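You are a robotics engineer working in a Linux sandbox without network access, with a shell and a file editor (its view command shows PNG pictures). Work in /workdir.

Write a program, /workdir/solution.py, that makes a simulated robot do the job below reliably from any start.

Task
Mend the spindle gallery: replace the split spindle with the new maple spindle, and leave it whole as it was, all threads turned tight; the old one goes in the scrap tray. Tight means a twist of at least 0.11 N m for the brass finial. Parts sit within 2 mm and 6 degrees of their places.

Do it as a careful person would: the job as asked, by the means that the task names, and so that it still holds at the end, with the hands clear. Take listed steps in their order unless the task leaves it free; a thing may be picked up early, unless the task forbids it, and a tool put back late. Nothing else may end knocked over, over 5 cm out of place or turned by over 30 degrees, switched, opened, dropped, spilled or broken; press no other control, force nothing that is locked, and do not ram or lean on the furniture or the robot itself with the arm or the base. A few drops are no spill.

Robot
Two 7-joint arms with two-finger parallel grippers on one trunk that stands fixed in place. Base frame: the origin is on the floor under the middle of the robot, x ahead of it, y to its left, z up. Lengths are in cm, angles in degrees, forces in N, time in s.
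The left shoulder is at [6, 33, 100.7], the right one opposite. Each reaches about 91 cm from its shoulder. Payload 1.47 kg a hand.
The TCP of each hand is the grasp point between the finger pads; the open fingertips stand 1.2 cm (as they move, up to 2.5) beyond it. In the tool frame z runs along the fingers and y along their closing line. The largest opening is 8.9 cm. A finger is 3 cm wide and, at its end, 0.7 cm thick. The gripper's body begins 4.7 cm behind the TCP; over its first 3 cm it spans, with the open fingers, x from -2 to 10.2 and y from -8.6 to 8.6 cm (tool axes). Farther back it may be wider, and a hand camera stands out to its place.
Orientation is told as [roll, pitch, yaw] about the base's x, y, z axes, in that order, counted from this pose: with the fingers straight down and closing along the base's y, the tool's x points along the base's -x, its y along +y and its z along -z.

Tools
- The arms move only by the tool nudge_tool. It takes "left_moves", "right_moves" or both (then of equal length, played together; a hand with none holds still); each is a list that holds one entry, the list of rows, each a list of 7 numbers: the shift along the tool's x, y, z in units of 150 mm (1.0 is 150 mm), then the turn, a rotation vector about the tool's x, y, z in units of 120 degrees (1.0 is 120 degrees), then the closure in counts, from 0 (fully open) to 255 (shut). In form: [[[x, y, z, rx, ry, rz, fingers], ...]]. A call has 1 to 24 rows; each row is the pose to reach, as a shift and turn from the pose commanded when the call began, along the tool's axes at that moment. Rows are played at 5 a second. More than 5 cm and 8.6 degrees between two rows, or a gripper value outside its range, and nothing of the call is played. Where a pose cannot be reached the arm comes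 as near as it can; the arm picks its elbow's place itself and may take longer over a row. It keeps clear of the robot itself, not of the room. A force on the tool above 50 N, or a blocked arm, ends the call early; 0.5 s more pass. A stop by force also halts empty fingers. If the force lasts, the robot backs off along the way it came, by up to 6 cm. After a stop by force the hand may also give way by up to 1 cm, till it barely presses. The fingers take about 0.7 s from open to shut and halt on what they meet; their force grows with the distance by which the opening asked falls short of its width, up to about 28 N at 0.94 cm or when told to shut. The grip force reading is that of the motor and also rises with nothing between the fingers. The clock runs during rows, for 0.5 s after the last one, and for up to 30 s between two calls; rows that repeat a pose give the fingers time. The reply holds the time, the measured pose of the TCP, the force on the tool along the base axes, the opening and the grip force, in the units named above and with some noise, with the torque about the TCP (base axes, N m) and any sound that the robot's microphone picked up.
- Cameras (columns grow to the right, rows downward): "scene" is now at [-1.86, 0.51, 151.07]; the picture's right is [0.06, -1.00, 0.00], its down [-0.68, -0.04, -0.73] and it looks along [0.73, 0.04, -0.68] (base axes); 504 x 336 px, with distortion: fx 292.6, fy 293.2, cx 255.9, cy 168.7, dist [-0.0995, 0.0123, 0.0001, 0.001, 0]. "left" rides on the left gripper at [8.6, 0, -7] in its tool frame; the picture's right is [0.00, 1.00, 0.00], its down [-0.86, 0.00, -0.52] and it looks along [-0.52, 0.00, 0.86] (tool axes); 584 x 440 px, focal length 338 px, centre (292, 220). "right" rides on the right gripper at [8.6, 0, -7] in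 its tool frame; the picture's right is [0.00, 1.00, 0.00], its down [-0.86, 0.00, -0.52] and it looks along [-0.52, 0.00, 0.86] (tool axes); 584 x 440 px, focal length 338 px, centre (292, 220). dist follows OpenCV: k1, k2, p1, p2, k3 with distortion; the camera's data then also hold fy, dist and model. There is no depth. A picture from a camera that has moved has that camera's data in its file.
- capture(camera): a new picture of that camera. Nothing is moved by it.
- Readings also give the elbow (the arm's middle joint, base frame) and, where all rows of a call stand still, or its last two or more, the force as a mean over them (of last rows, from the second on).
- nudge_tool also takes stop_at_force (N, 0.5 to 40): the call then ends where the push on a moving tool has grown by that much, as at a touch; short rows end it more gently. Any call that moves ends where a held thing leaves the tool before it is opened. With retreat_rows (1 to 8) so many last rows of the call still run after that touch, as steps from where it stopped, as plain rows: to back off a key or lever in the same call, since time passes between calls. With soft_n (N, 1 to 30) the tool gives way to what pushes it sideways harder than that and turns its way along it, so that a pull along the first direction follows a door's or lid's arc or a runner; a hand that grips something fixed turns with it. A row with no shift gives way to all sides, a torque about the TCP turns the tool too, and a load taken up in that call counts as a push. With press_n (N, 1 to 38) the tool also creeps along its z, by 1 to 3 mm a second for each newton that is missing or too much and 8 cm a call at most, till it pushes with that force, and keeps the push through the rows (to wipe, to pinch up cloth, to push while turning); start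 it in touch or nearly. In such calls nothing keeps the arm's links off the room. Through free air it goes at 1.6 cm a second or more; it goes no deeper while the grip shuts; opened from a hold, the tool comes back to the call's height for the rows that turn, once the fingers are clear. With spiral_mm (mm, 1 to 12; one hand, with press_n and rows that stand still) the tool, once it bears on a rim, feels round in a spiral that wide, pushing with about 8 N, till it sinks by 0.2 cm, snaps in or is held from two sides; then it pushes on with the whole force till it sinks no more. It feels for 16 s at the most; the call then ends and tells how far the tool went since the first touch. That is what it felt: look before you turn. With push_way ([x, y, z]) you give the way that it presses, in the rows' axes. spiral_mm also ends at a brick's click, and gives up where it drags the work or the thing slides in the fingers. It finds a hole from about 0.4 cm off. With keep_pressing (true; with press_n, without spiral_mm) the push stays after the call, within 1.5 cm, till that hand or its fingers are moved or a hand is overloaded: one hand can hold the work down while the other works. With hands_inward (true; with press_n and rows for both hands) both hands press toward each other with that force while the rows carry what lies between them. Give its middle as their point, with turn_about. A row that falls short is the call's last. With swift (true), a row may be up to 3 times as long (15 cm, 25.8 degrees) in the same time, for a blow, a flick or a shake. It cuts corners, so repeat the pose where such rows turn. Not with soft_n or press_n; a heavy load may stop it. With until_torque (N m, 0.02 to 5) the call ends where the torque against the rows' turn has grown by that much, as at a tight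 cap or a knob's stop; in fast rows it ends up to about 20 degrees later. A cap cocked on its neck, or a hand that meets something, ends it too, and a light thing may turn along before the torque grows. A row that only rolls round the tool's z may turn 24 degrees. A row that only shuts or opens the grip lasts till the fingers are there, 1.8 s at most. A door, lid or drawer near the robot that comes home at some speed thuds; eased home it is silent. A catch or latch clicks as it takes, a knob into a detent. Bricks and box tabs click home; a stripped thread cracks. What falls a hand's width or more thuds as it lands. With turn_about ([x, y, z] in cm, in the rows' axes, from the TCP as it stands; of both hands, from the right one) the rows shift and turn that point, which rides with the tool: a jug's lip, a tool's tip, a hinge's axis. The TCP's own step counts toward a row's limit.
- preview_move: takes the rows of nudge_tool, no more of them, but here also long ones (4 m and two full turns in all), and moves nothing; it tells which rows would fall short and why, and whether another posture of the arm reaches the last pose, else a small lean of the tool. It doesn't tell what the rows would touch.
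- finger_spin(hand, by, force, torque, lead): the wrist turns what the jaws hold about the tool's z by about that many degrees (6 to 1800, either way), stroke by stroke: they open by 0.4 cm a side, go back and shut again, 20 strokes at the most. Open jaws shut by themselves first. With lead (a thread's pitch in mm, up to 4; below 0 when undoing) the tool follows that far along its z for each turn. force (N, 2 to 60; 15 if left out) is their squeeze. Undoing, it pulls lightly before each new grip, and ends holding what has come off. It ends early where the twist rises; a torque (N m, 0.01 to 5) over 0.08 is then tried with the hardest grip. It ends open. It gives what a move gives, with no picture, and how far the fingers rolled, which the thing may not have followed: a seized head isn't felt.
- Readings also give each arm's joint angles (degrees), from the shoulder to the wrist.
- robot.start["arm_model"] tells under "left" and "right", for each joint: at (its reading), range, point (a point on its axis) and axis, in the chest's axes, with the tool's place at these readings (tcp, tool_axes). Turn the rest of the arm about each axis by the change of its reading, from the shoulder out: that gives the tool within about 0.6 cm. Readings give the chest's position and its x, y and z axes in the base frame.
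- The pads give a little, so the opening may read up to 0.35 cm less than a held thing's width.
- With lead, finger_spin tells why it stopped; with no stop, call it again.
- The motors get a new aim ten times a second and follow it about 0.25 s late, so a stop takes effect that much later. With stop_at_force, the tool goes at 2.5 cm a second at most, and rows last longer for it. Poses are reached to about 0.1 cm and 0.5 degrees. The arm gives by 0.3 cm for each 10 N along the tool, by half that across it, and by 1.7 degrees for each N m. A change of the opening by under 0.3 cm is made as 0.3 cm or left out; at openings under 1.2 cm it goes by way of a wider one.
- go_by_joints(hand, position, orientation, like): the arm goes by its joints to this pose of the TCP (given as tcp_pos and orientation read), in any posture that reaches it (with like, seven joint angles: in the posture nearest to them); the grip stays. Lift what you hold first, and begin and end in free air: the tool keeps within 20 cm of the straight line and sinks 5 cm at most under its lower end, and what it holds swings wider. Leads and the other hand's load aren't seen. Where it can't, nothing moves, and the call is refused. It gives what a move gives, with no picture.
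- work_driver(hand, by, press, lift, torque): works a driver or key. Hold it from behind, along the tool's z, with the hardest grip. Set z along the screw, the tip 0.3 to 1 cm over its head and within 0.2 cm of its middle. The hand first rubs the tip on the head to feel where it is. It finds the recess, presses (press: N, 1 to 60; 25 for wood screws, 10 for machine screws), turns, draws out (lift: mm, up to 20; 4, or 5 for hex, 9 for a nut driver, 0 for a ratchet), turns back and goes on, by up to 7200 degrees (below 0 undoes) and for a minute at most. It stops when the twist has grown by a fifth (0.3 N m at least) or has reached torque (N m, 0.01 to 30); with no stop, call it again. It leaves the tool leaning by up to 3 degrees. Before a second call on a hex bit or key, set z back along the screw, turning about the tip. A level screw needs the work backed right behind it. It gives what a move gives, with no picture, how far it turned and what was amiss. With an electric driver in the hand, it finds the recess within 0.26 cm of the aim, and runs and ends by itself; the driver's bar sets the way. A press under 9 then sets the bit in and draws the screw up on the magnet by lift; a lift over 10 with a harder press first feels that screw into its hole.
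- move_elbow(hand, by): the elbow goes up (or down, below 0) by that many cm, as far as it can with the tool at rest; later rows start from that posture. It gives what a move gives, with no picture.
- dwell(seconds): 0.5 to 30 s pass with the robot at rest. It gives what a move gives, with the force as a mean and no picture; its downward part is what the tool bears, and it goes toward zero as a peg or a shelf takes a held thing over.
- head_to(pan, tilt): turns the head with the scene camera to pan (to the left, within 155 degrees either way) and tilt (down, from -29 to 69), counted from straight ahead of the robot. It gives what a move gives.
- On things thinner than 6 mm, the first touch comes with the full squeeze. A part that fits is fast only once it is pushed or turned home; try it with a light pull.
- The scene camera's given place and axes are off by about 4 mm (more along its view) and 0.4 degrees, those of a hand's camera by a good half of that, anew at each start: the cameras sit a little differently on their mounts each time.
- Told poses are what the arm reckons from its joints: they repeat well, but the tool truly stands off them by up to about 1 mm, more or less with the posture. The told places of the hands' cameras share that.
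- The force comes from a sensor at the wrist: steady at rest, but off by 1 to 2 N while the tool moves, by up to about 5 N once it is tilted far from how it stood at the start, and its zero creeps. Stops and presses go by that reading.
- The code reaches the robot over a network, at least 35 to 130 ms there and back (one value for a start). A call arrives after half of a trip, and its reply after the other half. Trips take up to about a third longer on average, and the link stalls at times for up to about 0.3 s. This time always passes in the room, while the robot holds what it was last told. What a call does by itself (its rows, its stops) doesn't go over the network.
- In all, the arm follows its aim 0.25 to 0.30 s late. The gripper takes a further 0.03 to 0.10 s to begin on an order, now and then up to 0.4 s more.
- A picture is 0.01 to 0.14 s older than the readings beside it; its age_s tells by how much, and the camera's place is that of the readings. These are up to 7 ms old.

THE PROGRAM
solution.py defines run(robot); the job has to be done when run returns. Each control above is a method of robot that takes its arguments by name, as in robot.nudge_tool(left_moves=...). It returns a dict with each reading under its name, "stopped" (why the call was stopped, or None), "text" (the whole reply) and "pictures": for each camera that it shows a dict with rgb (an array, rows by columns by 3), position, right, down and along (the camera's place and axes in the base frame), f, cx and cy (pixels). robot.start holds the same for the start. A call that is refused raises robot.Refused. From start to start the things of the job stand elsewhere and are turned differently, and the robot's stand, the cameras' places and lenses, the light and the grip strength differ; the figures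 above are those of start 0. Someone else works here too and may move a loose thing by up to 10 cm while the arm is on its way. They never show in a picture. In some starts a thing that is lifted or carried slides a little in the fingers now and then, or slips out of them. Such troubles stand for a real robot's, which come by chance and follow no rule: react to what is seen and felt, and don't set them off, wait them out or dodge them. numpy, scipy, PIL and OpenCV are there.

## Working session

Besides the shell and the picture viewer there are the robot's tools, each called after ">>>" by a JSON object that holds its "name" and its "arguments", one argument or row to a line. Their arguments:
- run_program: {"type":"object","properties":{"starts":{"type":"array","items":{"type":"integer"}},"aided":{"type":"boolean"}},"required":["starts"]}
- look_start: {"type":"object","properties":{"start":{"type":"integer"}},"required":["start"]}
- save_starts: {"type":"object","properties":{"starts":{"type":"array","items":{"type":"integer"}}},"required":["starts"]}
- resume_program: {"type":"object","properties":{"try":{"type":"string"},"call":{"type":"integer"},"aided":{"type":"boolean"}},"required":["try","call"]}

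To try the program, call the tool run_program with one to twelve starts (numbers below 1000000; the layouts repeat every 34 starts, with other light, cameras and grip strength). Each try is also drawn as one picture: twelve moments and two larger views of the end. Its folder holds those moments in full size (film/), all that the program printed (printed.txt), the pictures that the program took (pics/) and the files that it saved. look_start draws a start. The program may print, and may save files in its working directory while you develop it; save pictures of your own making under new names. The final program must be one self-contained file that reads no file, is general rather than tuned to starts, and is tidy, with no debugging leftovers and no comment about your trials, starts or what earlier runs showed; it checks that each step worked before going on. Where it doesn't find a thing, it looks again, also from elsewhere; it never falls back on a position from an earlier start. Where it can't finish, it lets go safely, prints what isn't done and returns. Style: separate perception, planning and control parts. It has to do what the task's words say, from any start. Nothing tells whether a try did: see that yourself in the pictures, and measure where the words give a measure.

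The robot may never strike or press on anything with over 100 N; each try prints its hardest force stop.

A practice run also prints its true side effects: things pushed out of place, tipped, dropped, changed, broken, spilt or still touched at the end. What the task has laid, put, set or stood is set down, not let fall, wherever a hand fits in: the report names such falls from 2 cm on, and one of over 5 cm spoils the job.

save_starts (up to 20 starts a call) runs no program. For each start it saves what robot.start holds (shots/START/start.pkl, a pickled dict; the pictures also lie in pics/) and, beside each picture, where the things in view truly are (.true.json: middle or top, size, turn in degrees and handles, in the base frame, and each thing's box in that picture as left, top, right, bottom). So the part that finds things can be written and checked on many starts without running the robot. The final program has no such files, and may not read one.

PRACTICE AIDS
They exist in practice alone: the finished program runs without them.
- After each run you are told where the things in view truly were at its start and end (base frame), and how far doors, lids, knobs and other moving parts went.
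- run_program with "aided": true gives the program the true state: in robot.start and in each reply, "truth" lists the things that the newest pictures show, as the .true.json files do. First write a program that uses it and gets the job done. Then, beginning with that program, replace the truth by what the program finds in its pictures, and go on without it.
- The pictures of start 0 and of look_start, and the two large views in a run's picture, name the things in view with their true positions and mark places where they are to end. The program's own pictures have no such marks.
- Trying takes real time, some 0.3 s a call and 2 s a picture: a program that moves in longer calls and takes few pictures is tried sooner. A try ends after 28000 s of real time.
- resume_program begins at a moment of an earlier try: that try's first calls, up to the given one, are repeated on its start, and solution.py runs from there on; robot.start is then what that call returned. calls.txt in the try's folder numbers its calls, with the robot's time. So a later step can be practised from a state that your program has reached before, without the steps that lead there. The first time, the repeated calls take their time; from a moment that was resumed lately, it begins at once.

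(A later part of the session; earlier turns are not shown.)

```bash
cd /workdir && ls -la . src && cat src/geometry.py src/shapes.py src/parts.py
```

```text
.:
total 96
drwxr-xr-x  7 agent agent  4096 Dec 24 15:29 .
drwxr-xr-x 22 root  root   4096 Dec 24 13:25 ..
-rw-r--r--  1 agent agent  1622 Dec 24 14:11 body.py
-rw-r--r--  1 agent agent  2737 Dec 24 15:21 cal.pkl
-rw-r--r--  1 agent agent  1860 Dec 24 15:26 dev.py
-rw-r--r--  1 agent agent   664 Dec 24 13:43 kin.py
-rw-r--r--  1 agent agent  3791 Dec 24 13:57 lib.py
-rw-r--r--  1 agent agent   463 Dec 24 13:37 mont.py
drwxr-xr-x  2 agent agent  4096 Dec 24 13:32 pics
drwxr-xr-x 41 agent agent  4096 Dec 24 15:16 runs
drwxr-xr-x 36 agent agent  4096 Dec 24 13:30 shots
-rw-r--r--  1 agent agent 25883 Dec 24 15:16 solution.py
drwxr-xr-x  2 agent agent  4096 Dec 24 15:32 src
drwxr-xr-x  3 agent agent  4096 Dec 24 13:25 start0
-rw-r--r--  1 agent agent  2470 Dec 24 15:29 t_hold.py
-rw-r--r--  1 agent agent   810 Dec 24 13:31 truth.py
-rw-r--r--  1 agent agent   724 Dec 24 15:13 vw.py
-rw-r--r--  1 agent agent   976 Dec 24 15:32 z.py

src:
total 80
drwxr-xr-x 2 agent agent  4096 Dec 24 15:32 .
drwxr-xr-x 7 agent agent  4096 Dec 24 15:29 ..
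-rw-r--r-- 1 agent agent 17187 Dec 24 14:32 aided.py
-rw-r--r-- 1 agent agent  4563 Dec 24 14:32 control.py
-rw-r--r-- 1 agent agent  2053 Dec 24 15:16 exp.py
-rw-r--r-- 1 agent agent  2303 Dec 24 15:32 geometry.py
-rw-r--r-- 1 agent agent  2583 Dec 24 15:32 parts.py
-rw-r--r-- 1 agent agent  4142 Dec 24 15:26 shapes.py
-rw-r--r-- 1 agent agent 11406 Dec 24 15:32 view.py
-rw-r--r-- 1 agent agent  9134 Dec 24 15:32 world.py
"""Mend the spindle gallery: swap the split spindle for the new one and screw the rail down again.

Lengths are in cm, angles in degrees, forces in N and torques in N m, all in the base frame.
"""
from functools import cached_property, lru_cache
from itertools import product
from typing import Callable, NamedTuple

import cv2
import numpy as np
from scipy.spatial.transform import Rotation


class Trouble(Exception):
    """The job cannot go on."""


class Mishap(Exception):
    """A step went wrong in a way that a new look and a new try may mend."""


# --------------------------------------------------------------------------------------
# Geometry
# --------------------------------------------------------------------------------------

UP = np.array([0.0, 0.0, 1.0])
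FINGERS_DOWN = np.diag([-1.0, 1.0, -1.0])


def turn(axis, degrees):
    return Rotation.from_euler(axis, degrees, degrees=True).as_matrix()


def rotation(vector):
    """The turn about `vector` by its length in degrees."""
    return cv2.Rodrigues(np.radians(np.asarray(vector, float)))[0]


def wrap(degrees, period=360.0):
    return (degrees + period / 2) % period - period / 2


def bearing(vector):
    return float(np.degrees(np.arctan2(vector[1], vector[0])))


def unit(vector):
    return vector / np.maximum(np.linalg.norm(vector, axis=-1, keepdims=True), 1e-9)


class Pose:
    """A tool pose: fingers down, leaned about their closing line, then turned about the vertical."""

    def __init__(self, p, yaw, lean=0.0):
        self.p, self.yaw, self.lean = np.array(p, float), float(yaw), float(lean)
        self.R = turn("z", yaw) @ turn("y", lean) @ FINGERS_DOWN

    @classmethod
    def placing(cls, local, point, yaw, lean):
        """The pose that brings `local`, a point in the tool's axes, to `point`."""
        return cls(point - cls(point, yaw, lean).R @ local, yaw, lean)

    def shifted(self, shift):
        return Pose(self.p + shift, self.yaw, self.lean)

    def raised(self, by):
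        return self.shifted(UP * by)

    def at_height(self, z):
        return self.raised(z - self.p[2])

    def toward(self, other, part):
        return Pose(self.p + part * (other.p - self.p), self.yaw + part * (other.yaw - self.yaw),
                    self.lean + part * (other.lean - self.lean))




class Solid:
    """A solid about the z axis: turned to `profile` (height, radius), or square-cut with `half` sides."""

    def __init__(self, profile, at=(0, 0), half=None):
        self.heights, self.radii = np.array(profile, float).T
        self.at, self.half = np.array([*at, 0.0]), half
        if half is None:
            angles = np.linspace(0, 2 * np.pi, 28, endpoint=False)
            ring = np.c_[np.cos(angles), np.sin(angles)]
        else:
            ring = np.array([[1, 1], [-1, 1], [-1, -1], [1, -1]]) * half
        self.rings = np.array([[(*(r * corner), z) for corner in ring] for z, r in profile]) + self.at
        self.low, self.high = self.rings.min(axis=(0, 1)), self.rings.max(axis=(0, 1))

    @cached_property
    def edges(self):
        """Short pieces of all edges: middle, direction and the normals of the two faces that meet."""
        ends = self.rings[[0, -1]] * [0, 0, 1] + self.at
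        grid = np.concatenate([ends[:1], self.rings, ends[1:]])
        beside = np.roll(grid, -1, axis=1)
        faces = unit(np.cross(beside[1:] - grid[:-1], grid[1:] - beside[:-1]))
        rims = np.stack([grid[1:-1], beside[1:-1], faces[:-1], faces[1:]], axis=2)
        ribs = np.stack([grid[1:-2], grid[2:-1], faces[1:-1], np.roll(faces, 1, axis=1)[1:-1]], axis=2)
        pieces = []
        for start, end, one, other in [*rims.reshape(-1, 4, 3), *ribs.reshape(-1, 4, 3)]:
            count = int(np.ceil(np.linalg.norm(end - start) / (0.2 if self.half is None else 0.4)))
            pieces += [(start + (end - start) * (k + 0.5) / count, (end - start) / count, one, other)
                       for k in range(count)]
        return np.array(pieces)

    @cached_property
    def cloud(self):
        """Points on the surface, a few millimetres apart."""
        points = np.concatenate([self.rings.reshape(-1, 3), self.edges[:, 0]])
        return points[np.unique((points / 0.45).round(), axis=0, return_index=True)[1]]

    def holds(self, points, margin):
        result = np.all((points > self.low - margin) & (points < self.high + margin), axis=-1)
        if self.half is None:
            x, y, z = (points[result] - self.at).T
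            result[result] = np.hypot(x, y) < np.interp(z, self.heights, self.radii) + margin
        return result


def block(length, width, bottom, top, at=(0, 0)):
    return Solid([(bottom, 1), (top, 1)], at, (length / 2, width / 2))


def disc(radius, height, at=(0, 0)):
    return Solid([(height - 0.005, radius), (height + 0.005, radius)], at)


class Body:
    """Solids that are fixed to each other, at a place `p` with axes `R`."""

    def __init__(self, solids, p=(0, 0, 0), R=np.eye(3)):
        self.solids, self.p, self.R = solids, np.array(p, float), R

    def at(self, p, R=None):
        return Body(self.solids, p, self.R if R is None else R)

    def within(self, frame):
        """This body in the axes of `frame`."""
        return self.at((self.p - frame.p) @ frame.R, frame.R.T @ self.R)

    def riding(self, frame):
        """This body, given in the axes of `frame`, in those that `frame` is given in."""
        return self.at(frame.p + frame.R @ self.p, frame.R @ self.R)

    def point(self, local):
        return np.asarray(local, float) @ self.R.T + self.p

    def local(self, points):
        return (points - self.p) @ self.R

    def cloud(self):
        return self.point(np.concatenate([solid.cloud for solid in self.solids]))

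    def holds(self, points, margin=0.0):
        local = self.local(points)
        return np.any([solid.holds(local, margin) for solid in self.solids], axis=0)

    def outline(self, eye):
        """The pieces of edge that may show from `eye`: middles, directions and outward normals."""
        middle, along, one, other = np.concatenate([s.edges for s in self.solids]).transpose(1, 0, 2)
        sight = self.local(eye) - middle
        first, second = (one * sight).sum(1) > 0, (other * sight).sum(1) > 0
        shows = (first != second) | (first & second & ((one * other).sum(1) < 0.5))
        return self.point(middle[shows]), along[shows] @ self.R.T, unit(one + other)[shows] @ self.R.T


# --------------------------------------------------------------------------------------
# The shapes of the parts and of the hands
# --------------------------------------------------------------------------------------

def both_ends(profile):
    return [(-z, r) for z, r in profile[:0:-1]] + profile


# The gallery's axes: x along it, y toward the robot, z up from the bench.
BENCH_HEIGHT = 80.0
STUDS, SOCKETS = (-12.8, 12.8), (-8.5, -4.25, 0.0, 4.25, 8.5)
BASE_TOP, STUD_TOP, TRAY_FLOOR = 2.6, 11.9, 0.4
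SPINDLE_SEAT, RAIL_SEAT, FINIAL_SEAT, SPARE_SEAT = 6.1, 10.3, 12.6, 5.1
FINIAL_FOOT, FINIAL_BORE, PITCH = 1.6, 0.3, 0.1

POST = [(2.6, 1.2), (3.2, 1.2), (3.8, 0.7), (6.1, 1.1), (8.4, 0.7), (9.0, 1.2), (9.6, 1.2)]
STUD = [(9.6, 0.3), (STUD_TOP - 0.1, 0.3), (STUD_TOP, 0.22)]
BASE = Body([block(30, 7, 0.6, BASE_TOP)] + [Solid(profile, (x, 0)) for profile in (POST, STUD) for x in STUDS])
STUD_TIP = Body([Solid([(STUD_TOP - 0.7, 0.3), *STUD[1:]])])
PLINTH = Body([block(33, 10, 0, 1.25)])
HOLDER = Body([block(5, 5, 0, 1.3)])
TRAY = Body([block(14.6, 8.6, 0, TRAY_FLOOR)] + [block(14.6, 0.3, 0, 2.4, (0, y)) for y in (-4.2, 4.2)]
            + [block(0.3, 8.6, 0, 2.4, (x, 0)) for x in (-7.2, 7.2)])
RAIL = Body([block(29.2, 2.6, -0.7, 0.7)] + [disc(0.42, z, (x, 0)) for x in STUDS for z in (-0.7, 0.7)])
SPINDLE = Body([Solid(both_ends([(0, 0.6), (0.5, 0.62), (2.2, 0.4), (2.46, 0.55), (2.68, 0.45), (2.92, 0.65),
                                 (3.5, 0.65), (3.51, 0.37), (4.15, 0.37), (4.4, 0.22)]))])
FINIAL = Body([Solid([(-FINIAL_FOOT, 1.0), (-1.33, 1.0), (-1.17, 0.67), (-0.9, 0.67), (-0.56, 1.12),
                      (0.52, 1.12), (0.8, 0.92), (1.0, 0.56), (1.07, 0.33), (1.55, 0.38), (1.88, 0.02)])])

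TIP = 2.52
HOUSING = [block(6.2, 10.6, -25, -4.7), block(3.8, 2.8, -9.9, -6.3, (8.8, 0)), block(4, 1.2, -13, -8, (5, 0)),
           block(3.6, 4, -11.5, -7.4, (-4.7, 0))]


@lru_cache
def fingers(width):
    """The two fingers with their links at an opening, in the tool's axes."""
    tip = np.interp(width, [3.2, 4.3, 6.5, 8.9], [TIP, 2.42, 2.0, 1.25])
    spread = np.interp(width, [0, 4.3, 8.9], [5.2, 6.9, 8.6]) - width / 2
    pieces = [(3, 0, 0.7, 1.1, 0), (3, 0, 1.35, 4, 1.1), (2.6, 0, 1.8, 7.5, 4), (1.5, 1.8, 3.3, 8, 4.7),
              (1.5, 3.3, spread, 9, 5.7)]
    return Body([block(wide, outer - inner, tip - back, tip - front, (0, side * (width + inner + outer) / 2))
                 for side in (-1, 1) for wide, inner, outer, back, front in pieces])


def hand_shape(width):
    return Body(fingers(round(width, 1)).solids + HOUSING)
```

```bash
cd /workdir && cat src/view.py
```

```text
# --------------------------------------------------------------------------------------
# Perception
# --------------------------------------------------------------------------------------

COLOUR_AXES = np.array([[0.33, 0.33, 0.33], [0.7, 0, -0.7], [-0.7, 1.4, -0.7]], np.float32)
MOUNT_FREEDOM = (0.2, 0.2, 0.3, 0.2, 0.2, 0.2)


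def sample(image, pixels):
    pixels = np.asarray(pixels, np.float32)
    return cv2.remap(image, pixels[..., 0], pixels[..., 1], cv2.INTER_LINEAR, borderMode=cv2.BORDER_REPLICATE)


def ramp(values, low, high):
    return np.clip((values - low) / (high - low), 0, 1)


class Camera:
    """What has been learned of a camera: how it sits on its mount and how warm it shows the bench."""

    def __init__(self):
        self.mount, self.cast = np.zeros(6), None


class View:
    """A picture with its camera. `hand` is the body of the fingers that stand in it."""

    def __init__(self, picture, camera, hand=None):
        self.picture, self.mount = picture, camera.mount
        self.rgb = cv2.GaussianBlur(picture["rgb"].astype(np.float32), (0, 0), 0.6)
        self.size = np.array(self.rgb.shape[1::-1])
        self.given_axes = np.array([picture[k] for k in ("right", "down", "along")], float).T
        self.focal = np.array([picture["f"], picture.get("fy", picture["f"])])
        self.centre = np.array([picture["cx"], picture["cy"]]) - 0.5
        self.bend = picture.get("dist", (0, 0))[:2]
        self.clear = 1 - self.cover([hand] if hand else [], 5)
        self.clear[:2] = self.clear[-2:] = self.clear[:, :2] = self.clear[:, -2:] = 0
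        light, warmth = self.rgb.mean(axis=2), np.log((self.rgb[..., 0] + 10) / (self.rgb[..., 2] + 10))
        if camera.cast is None:
            camera.cast = np.percentile(warmth[light > np.median(light)], 35)
        self.warmth, self.light = warmth - np.float32(camera.cast), light / np.float32(np.percentile(light, 80))

    @property
    def eye(self):
        return self.picture["position"] + self.given_axes @ self.mount[:3]

    def project(self, points):
        local = (points - self.eye) @ self.given_axes @ rotation(self.mount[3:])
        flat = local[..., :2] / np.maximum(local[..., 2:], 0.01)
        r2 = np.minimum((flat ** 2).sum(-1, keepdims=True), 3)
        return flat * (1 + self.bend[0] * r2 + self.bend[1] * r2 ** 2) * self.focal + self.centre

    def cover(self, bodies, margin=0):
        """The mask of the pixels that `bodies` cover."""
        mask = np.zeros(self.rgb.shape[:2], np.uint8)
        for body in bodies:
            for solid in body.solids:
                rings = np.clip(self.project(body.point(solid.rings)), -3000, 3000).round().astype(np.int32)
                for pair in zip(rings, rings[1:]):
                    cv2.fillConvexPoly(mask, cv2.convexHull(np.concatenate(pair)), 1)
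        return cv2.dilate(mask, np.ones((2 * margin + 1,) * 2, np.uint8))

    def sees(self, points, bodies):
        """Which of `points` are in the picture and hidden neither by `bodies` nor by the fingers."""
        columns, rows = np.clip(self.project(points), 0, self.size - 1).round().astype(int).T
        seen = self.clear[rows, columns] > 0
        sight = self.eye - points[seen]
        steps = np.r_[0.06, np.arange(0.15, 3, 0.15), np.arange(3, 10, 0.35), np.arange(10, 26, 0.8)]
        steps = np.minimum(steps, np.linalg.norm(sight, axis=1, keepdims=True))
        path = points[seen, None] + unit(sight)[:, None] * steps[..., None]
        hidden = np.zeros(len(path), bool)
        for body in bodies:
            hidden[~hidden] = body.holds(path[~hidden]).any(axis=1)
        seen[seen] = ~hidden
        return seen


def golden(view):
    """How much each pixel looks like maple or brass."""
    return ramp(view.warmth, 0.5, 0.72)


def dark_brown(view):
    return ramp(view.warmth, 0.1, 0.25) * ramp(view.light, 0.5, 0.38)


def steel_blue(view):
    return ramp(view.warmth, -0.06, -0.16) * ramp(view.light, 0.12, 0.2)


def bare(view):
    return ramp(np.abs(view.warmth), 0.35, 0.25) * ramp(view.light, 0.5, 0.62)


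def share(views, body, tone, others=()):
    """The mean of `tone` over what shows of `body`; 0 where next to nothing of it shows."""
    values = [np.zeros(3)]
    for view in views:
        points = body.cloud()
        points = points[view.sees(points + 0.1 * unit(view.eye - points), [body, *others])]
        if len(points):
            pixels = view.project(points)[:, None]
            inner = sample(cv2.erode(view.cover([body]), np.ones((3, 3), np.uint8)), pixels.round()) > 0
            values.append(sample(tone(view), pixels)[inner])
    return float(np.concatenate(values).mean())


class Edges:
    """The outline of some bodies in a view, kept in the axes of the first."""

    def __init__(self, view, bodies, others):
        middle, along, outward = map(np.concatenate, zip(*(body.outline(view.eye) for body in bodies)))
        seen = view.sees(middle + 0.03 * outward, [*bodies, *others])
        middle, along = middle[seen], along[seen]
        run = view.project(middle + along / 2) - view.project(middle - along / 2)
        self.view, self.local = view, bodies[0].local(middle)
        self.normal = unit(run[:, ::-1] * [1, -1])
        self.length = np.minimum(np.linalg.norm(run, axis=1), 6)
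        self.target = self.strength = None

    def match(self, body, reach):
        """Take the strongest edge in the picture across each piece, within about `reach` pixels."""
        pixels = self.view.project(body.point(self.local))
        steps = np.arange(-2 * reach - 2, 2 * reach + 2.1, 0.5)
        across = pixels[:, None] + steps[:, None] * self.normal[:, None]
        aside = self.normal[:, None, ::-1] * [1.3, -1.3]
        colours = sum(sample(self.view.rgb, across + k * aside) for k in (-1, 0, 1)) / 3
        change = np.linalg.norm((colours[:, 3:] - colours[:, :-3]) @ COLOUR_AXES.T, axis=2)
        change /= colours.mean(axis=(1, 2))[:, None] + 40
        offsets = (steps[4:-1] + steps[1:-4]) / 2
        before, here, after = change[:, :-2], change[:, 1:-1], change[:, 2:]
        strength = here / (here + 0.08) * ((here >= before) & (here > after))
        pick = np.arange(len(here)), np.argmax(strength * np.exp(-0.5 * (offsets / reach) ** 2), axis=1)
        bend = np.minimum(before[pick] - 2 * here[pick] + after[pick], -1e-6)
        offset = offsets[pick[1]] + np.clip(0.25 * (before[pick] - after[pick]) / bend, -0.25, 0.25)
        self.target, self.strength = pixels + offset[:, None] * self.normal, strength[pick]

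    def misses(self, body):
        return ((self.view.project(body.point(self.local)) - self.target) * self.normal).sum(1)


def fit(views, bodies, freedom, others=(), reach=6, axes=np.eye(3), mount=None):
    """Move `bodies` as one till their outlines lie on the edges in `views`.

    `freedom` tells how far they may be off, as shifts along and turns about `axes`, and `reach`
    how many pixels that may be. A `mount` that is given is corrected as well. Gives the first
    body as it was moved and the share of the outline that was found.
    """
    scale = np.r_[freedom, MOUNT_FREEDOM if mount is not None else np.zeros(6)]
    free, x = np.flatnonzero(scale), np.zeros(12)
    mount = np.zeros(6) if mount is None else mount
    first, lead = mount.copy(), bodies[0]

    def moved(x):
        step = x * scale
        mount[:] = first + step[6:]
        return lead.at(lead.p + axes @ step[:3], rotation(axes @ step[3:6]) @ lead.R)

    def misses(x):
        now = moved(x)
        return np.concatenate([edges.misses(now) for edges in outlines])

    for stage, pixels in enumerate(np.geomspace(reach, 1.5, 6)):
        now = moved(x)
        if stage % 2 == 0:
            group = [body.within(lead).riding(now) for body in bodies]
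            outlines = [edges for edges in (Edges(view, group, others) for view in views) if len(edges.local)]
            if not outlines:
                return now, 0.0
        for edges in outlines:
            edges.match(now, pixels)
        length = np.concatenate([edges.length for edges in outlines])
        strength = np.concatenate([edges.strength for edges in outlines])
        miss, step, width = misses(x), np.zeros(len(free)), 0.4 * pixels
        slopes = np.array([(misses(x + 0.01 * np.eye(12)[k]) - miss) / 0.01 for k in free]).T
        for _ in range(6):
            weight = length / 6 * (strength * width / (width ** 2 + (miss + slopes @ step) ** 2)) ** 2
            step = -np.linalg.solve(slopes.T @ (slopes * weight[:, None]) + np.eye(len(free)),
                                    slopes.T @ (weight * miss) + x[free])
        x[free] += step
    found = length * ramp(strength, 0.12, 0.5) * np.exp(-0.5 * misses(x) ** 2)
    return moved(x), float(found.sum() / (length.sum() + 10))


class Map:
    """A grid over the bench about `middle`, on which a tone is seen from above."""

    def __init__(self, views, tone, middle, half, step, known=()):
        self.step = step
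        xs, ys = (c + np.arange(-h, h + step / 2, step) for c, h in zip(middle, half))
        self.grid = np.stack(np.meshgrid(xs, ys, [0.0], indexing="ij"), axis=-1)[:, :, 0]
        self.layers = [(view, tone(view), (view.clear * (1 - view.cover(known, 2))).astype(np.float32))
                       for view in views]
        self.levels = {}

    def level(self, z):
        if z not in self.levels:
            total, count = 0, 0
            for view, tone, shown in self.layers:
                pixels = view.project(self.grid + UP * z)
                weight = sample(shown, pixels)
                total, count = total + weight * sample(tone, pixels), count + weight
            self.levels[z] = total / np.maximum(count, 1)
        return self.levels[z]

    def match(self, bodies, heights, rim):
        """For each place: how well cuts through `bodies` at `heights` fill with the tone, and
        how free of it they are within `rim` around. The bodies stand about x = y = 0."""
        radius = max(np.abs(body.cloud()[:, :2]).max() for body in bodies) + 1.5 * rim
        ticks = np.arange(-int(radius / self.step), int(radius / self.step) + 1) * self.step
        patch = np.stack(np.meshgrid(ticks, ticks, [0.0], indexing="ij"), axis=-1)[:, :, 0]
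        score = 0
        for z in heights:
            inside = np.any([body.holds(patch + UP * z, 0.01) for body in bodies], axis=0)
            gap = cv2.distanceTransform((~inside).astype(np.uint8), cv2.DIST_L2, 3) * self.step
            around = (gap > 0.4 * rim) & (gap < 1.4 * rim)
            kernel = inside / max(inside.sum(), 1) - around / max(around.sum(), 1)
            score += cv2.filter2D(self.level(round(z, 1)), -1, kernel, borderType=cv2.BORDER_CONSTANT)
        return score / len(heights)

    def search(self, poses, heights, rim, count):
        """The `count` best places, each as its score and the lead body of one of the groups in `poses`."""
        scores = np.array([self.match(group, heights, rim) for group in poses])
        best, found = scores.max(axis=0), []
        for _ in range(count):
            cell = np.unravel_index(best.argmax(), best.shape)
            lead = poses[scores[(slice(None), *cell)].argmax()][0]
            found.append((float(best[cell]), lead.at(lead.p + self.grid[cell])))
            best[np.linalg.norm(self.grid - self.grid[cell], axis=2) < 3] = -1
        return found
```

```bash
cd /workdir && cat src/world.py
```

```text
class Kind(NamedTuple):
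    """What a sort of part is like."""
    shape: Body
    tone: Callable
    axis: int       # the index of its long axis
    sink: float     # how deep it goes into or over its seat
    rests: tuple    # the axes with which it can lie or stand on the bench


LYING = turn("y", 90)
RAILS = Kind(RAIL, golden, 0, 2.3, (np.eye(3), turn("x", 90), LYING))
FINIALS = Kind(FINIAL, golden, 2, FINIAL_BORE, (np.eye(3), LYING))
SPINDLES = Kind(SPINDLE, golden, 2, 0.9, (LYING,))


class Part:
    """A part of the job. `seat` is its place in the gallery, `body` is where it was last seen."""

    def __init__(self, name, kind, seat, body=None):
        self.name, self.kind, self.tone = name, kind, kind.tone
        self.seat, self.body = kind.shape.at(seat), body
        self.state = "loose" if body else "seated"


class World:
    """Where the things of the job are."""

    def __init__(self, base):
        self.rail = Part("rail", RAILS, (0, 0, RAIL_SEAT))
        self.finials = [Part(f"{end} finial", FINIALS, (x, 0, FINIAL_SEAT)) for end, x in zip(("right", "left"), STUDS)]
        self.spindles = [Part("maple spindle", SPINDLES, (x, 0, SPINDLE_SEAT)) for x in SOCKETS]
        self.parts = [self.rail, *self.finials, *self.spindles]
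        self.base = self.plinth = self.holder = self.tray = self.split = None
        self.move_base(base)

    @property
    def bench(self):
        return self.base.p[2]

    def move_base(self, base):
        self.base, self.plinth = base, PLINTH.riding(base)
        for part in self.seated():
            part.body = part.seat.riding(base)

    def seated(self):
        return [part for part in self.parts if part.state == "seated"]

    def bodies(self, *without):
        """Everything that is known to stand somewhere."""
        parts = [part.body for part in self.parts if part.state in ("seated", "loose")]
        return [body for body in (self.base, self.plinth, self.holder, self.tray, *parts)
                if body and all(body is not other for other in without)]


def standing(body, kind):
    return abs(body.R[2, kind.axis]) > 0.75


def resting(shape, R, floor):
    """`shape` with the axes `R`, standing on `floor` over the origin."""
    body = shape.at(np.zeros(3), R)
    return body.at(UP * (floor - body.cloud()[:, 2].min()))


def pixels_for(views, body, length):
    return length * views[0].focal[0] / min(np.linalg.norm(view.eye - body.p) for view in views)


def find_gallery(views, middle, half, yaws, bench):
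    """The base of the assembled gallery within `half` of `middle`, or None."""
    def whole(base):
        return [base, *(part.body for part in World(base).parts)]

    poses = [whole(BASE.at(UP * bench, turn("z", yaw))) for yaw in yaws]
    heights = bench + np.array([BASE_TOP - 0.1, SPINDLE_SEAT, RAIL_SEAT, FINIAL_SEAT])
    score, base = Map(views, golden, middle, half, 0.5).search(poses, heights, 1.5, 1)[0]
    base, found = fit(views, whole(base), (1, 1, 0.3, 0, 0, 3), [PLINTH.riding(base)], pixels_for(views, base, 0.7))
    return base if score > 0.3 and found > 0.7 else None


def calibrate(views, world, camera):
    """Correct the camera's mount and the gallery's place by views of it from several sides."""
    gallery = [world.base, *(part.body for part in world.seated())]
    base, found = fit(views, gallery, (0.5, 0.5, 0.5, 0, 0, 1), [world.plinth], 12, mount=camera.mount)
    if found > 0.55:
        world.move_base(base)
    return found > 0.55


def find_tray(views, world):
    known, slab = world.bodies(world.tray), Body([block(14, 8, 0, 2)])
    poses = [[slab.at(UP * world.bench, turn("z", yaw))] for yaw in range(0, 180, 6)]
    chart = Map(views, steel_blue, world.base.p, (36, 52), 0.5, known)
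    score, place = chart.search(poses, [world.bench + 1.2], 1.5, 1)[0]
    tray, found = fit(views, [TRAY.riding(place)], (1, 1, 0, 0, 0, 4), known, pixels_for(views, place, 0.6))
    return tray if score > 0.35 and found > 0.3 else None


def find_spare(views, world):
    """The maple spindle that stands upright beside the gallery, or None."""
    known, upright = world.bodies(), SPINDLE.at(UP * (world.bench + SPARE_SEAT))
    chart = Map(views, golden, world.base.p, (30, 45), 0.25, known)
    for _, body in chart.search([[upright]], world.bench + np.array([2.0, 3.5, 5, 6.5, 8.2]), 0.8, 3):
        body, found = fit(views, [body], (0.5, 0.5, 0, 0, 0, 0), known)
        if found > 0.45 and share(views, body, golden, known) > 0.6:
            return body
    return None


def find_split(views, world):
    """The one dark spindle in the row, or None."""
    shares = [share(views, part.body, dark_brown, world.bodies(part.body)) for part in world.spindles]
    *_, second, first = np.argsort(shares)
    return world.spindles[first] if shares[first] > max(0.3, 2 * shares[second]) else None


def see_base(views, world, load=()):
    """Follow the gallery's base, which has some play in its plinth."""
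    group = [world.base, *(part.body for part in world.seated() if part.kind is SPINDLES)]
    base, found = fit(views, group, (0.2, 0.2, 0, 0, 0, 0.5), [*world.bodies(*group), *load], 4)
    if found > 0.4 and np.linalg.norm(base.p - world.base.p) < 0.5:
        world.move_base(base)


def see_seat(view, world, part, load):
    """Where the held `part` is to sit, as this view shows it."""
    see_base([view], world, [load])
    seat = part.seat.riding(world.base)
    if part.kind is FINIALS:
        tip = STUD_TIP.at(seat.p - UP * FINIAL_SEAT)
        seen, found = fit([view], [tip], (0.15, 0.15, 0, 0, 0, 0), [load], 4)
        if found > 0.4 and np.linalg.norm(seen.p - tip.p) < 0.3:
            return seat.at(seat.p + seen.p - tip.p)
    return seat


def match_part(views, world, part, body, slack):
    """Fit `part` where `body` stands, within about `slack`. Gives the body and a mark from 0 to 1."""
    known = world.bodies(part.body)
    reach = np.clip(pixels_for(views, body, slack), 3, 14)
    body, found = fit(views, [body], (slack, slack, 0.03, 0, 0, 3), known, reach)
    free, better = fit(views, [body], (slack, slack, 0.5, 5, 5, 3), known, reach)
    if better > found + 0.1:
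        body, found = free, better
    return body, found * min(1.0, share(views, body, part.tone, known) / 0.6)


def sockets_up(views, rail):
    """Whether the rail's face that is taken for its top shows the dark sockets."""
    spots = rail.point([(x + aside, 0, 0.7) for aside in (0, 1.5) for x in SOCKETS])
    ratios = []
    for view in views:
        shown = view.sees(spots + 0.05 * rail.R[:, 2], [rail]).reshape(2, -1).all(axis=0)
        if unit(view.eye - rail.p) @ rail.R[:, 2] > 0.25:
            light = sample(view.light, view.project(spots).reshape(2, -1, 2))
            ratios += list((light[0] / light[1])[shown])
    return np.median(ratios) < 0.7 if ratios else None


def right_way_up(views, rail):
    """`rail`, turned over if the sockets show that to be how it lies."""
    over = rail.at(rail.p, rail.R @ turn("x", 180))
    return over if sockets_up(views, rail) or sockets_up(views, over) is np.False_ else rail


def seek_part(views, world, part):
    """Search the bench, and then the places where it may have fallen back, for a lost part."""
    chart = Map(views, part.tone, world.base.p, (40, 55), 0.25, world.bodies(world.tray))
    guesses = []
    for R in part.kind.rests:
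        lowest = resting(part.kind.shape, R, world.bench)
        height = lowest.p[2] - world.bench
        yaws = range(0, 180, 3 if part.kind is RAILS else 12)
        poses = [[lowest.at(lowest.p, turn("z", yaw) @ R)] for yaw in yaws]
        for score, body in chart.search(poses, world.bench + height * np.array([0.5, 1, 1.4]), 0.9, 2):
            if score > 0.2:
                guesses += [body.at(body.p, turn("z", yaw) @ body.R) for yaw in (0, 180)]
    seat = part.seat.riding(world.base)
    backs = [seat.at(seat.p + UP * part.kind.sink * k) for k in (0, 0.5, 1, 2)]
    if part.kind is SPINDLES:
        backs.append(SPINDLE.at(world.holder.p + UP * SPARE_SEAT))
    for group, least in ((guesses, 0.45), (backs, 0.5), (guesses, 0.3)):
        body, mark = max((match_part(views, world, part, guess, 0.5) for guess in group),
                         key=lambda result: result[1], default=(None, 0))
        if mark > least:
            return right_way_up(views, body) if part.kind is RAILS else body
    return None


def see_hold(view, world, part, tool, hold):
    """How `part` lies in the fingers, in the tool's axes, or None. `hold` is how it lay before."""
    known, body = world.bodies(), hold.riding(tool)
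    freedom = (0.3, 0.15, 0.5, 0, 3, 0.5 if part.kind is RAILS else 0)
    best, most = fit([view], [body], freedom, known, 6, tool.R)
    if most < 0.7:
        for drop, tilt in product((0.4, 0.8, 1.2, 1.7, 2.3), (0, -8, 8, -18, 18)):
            slid = body.at(body.p - UP * drop, rotation(tool.R[:, 1] * tilt) @ body.R)
            slid, found = fit([view], [slid], freedom, known, 7, tool.R)
            if found > most + 0.08:
                best, most = slid, found
    return best.within(tool) if most > 0.45 else None
```

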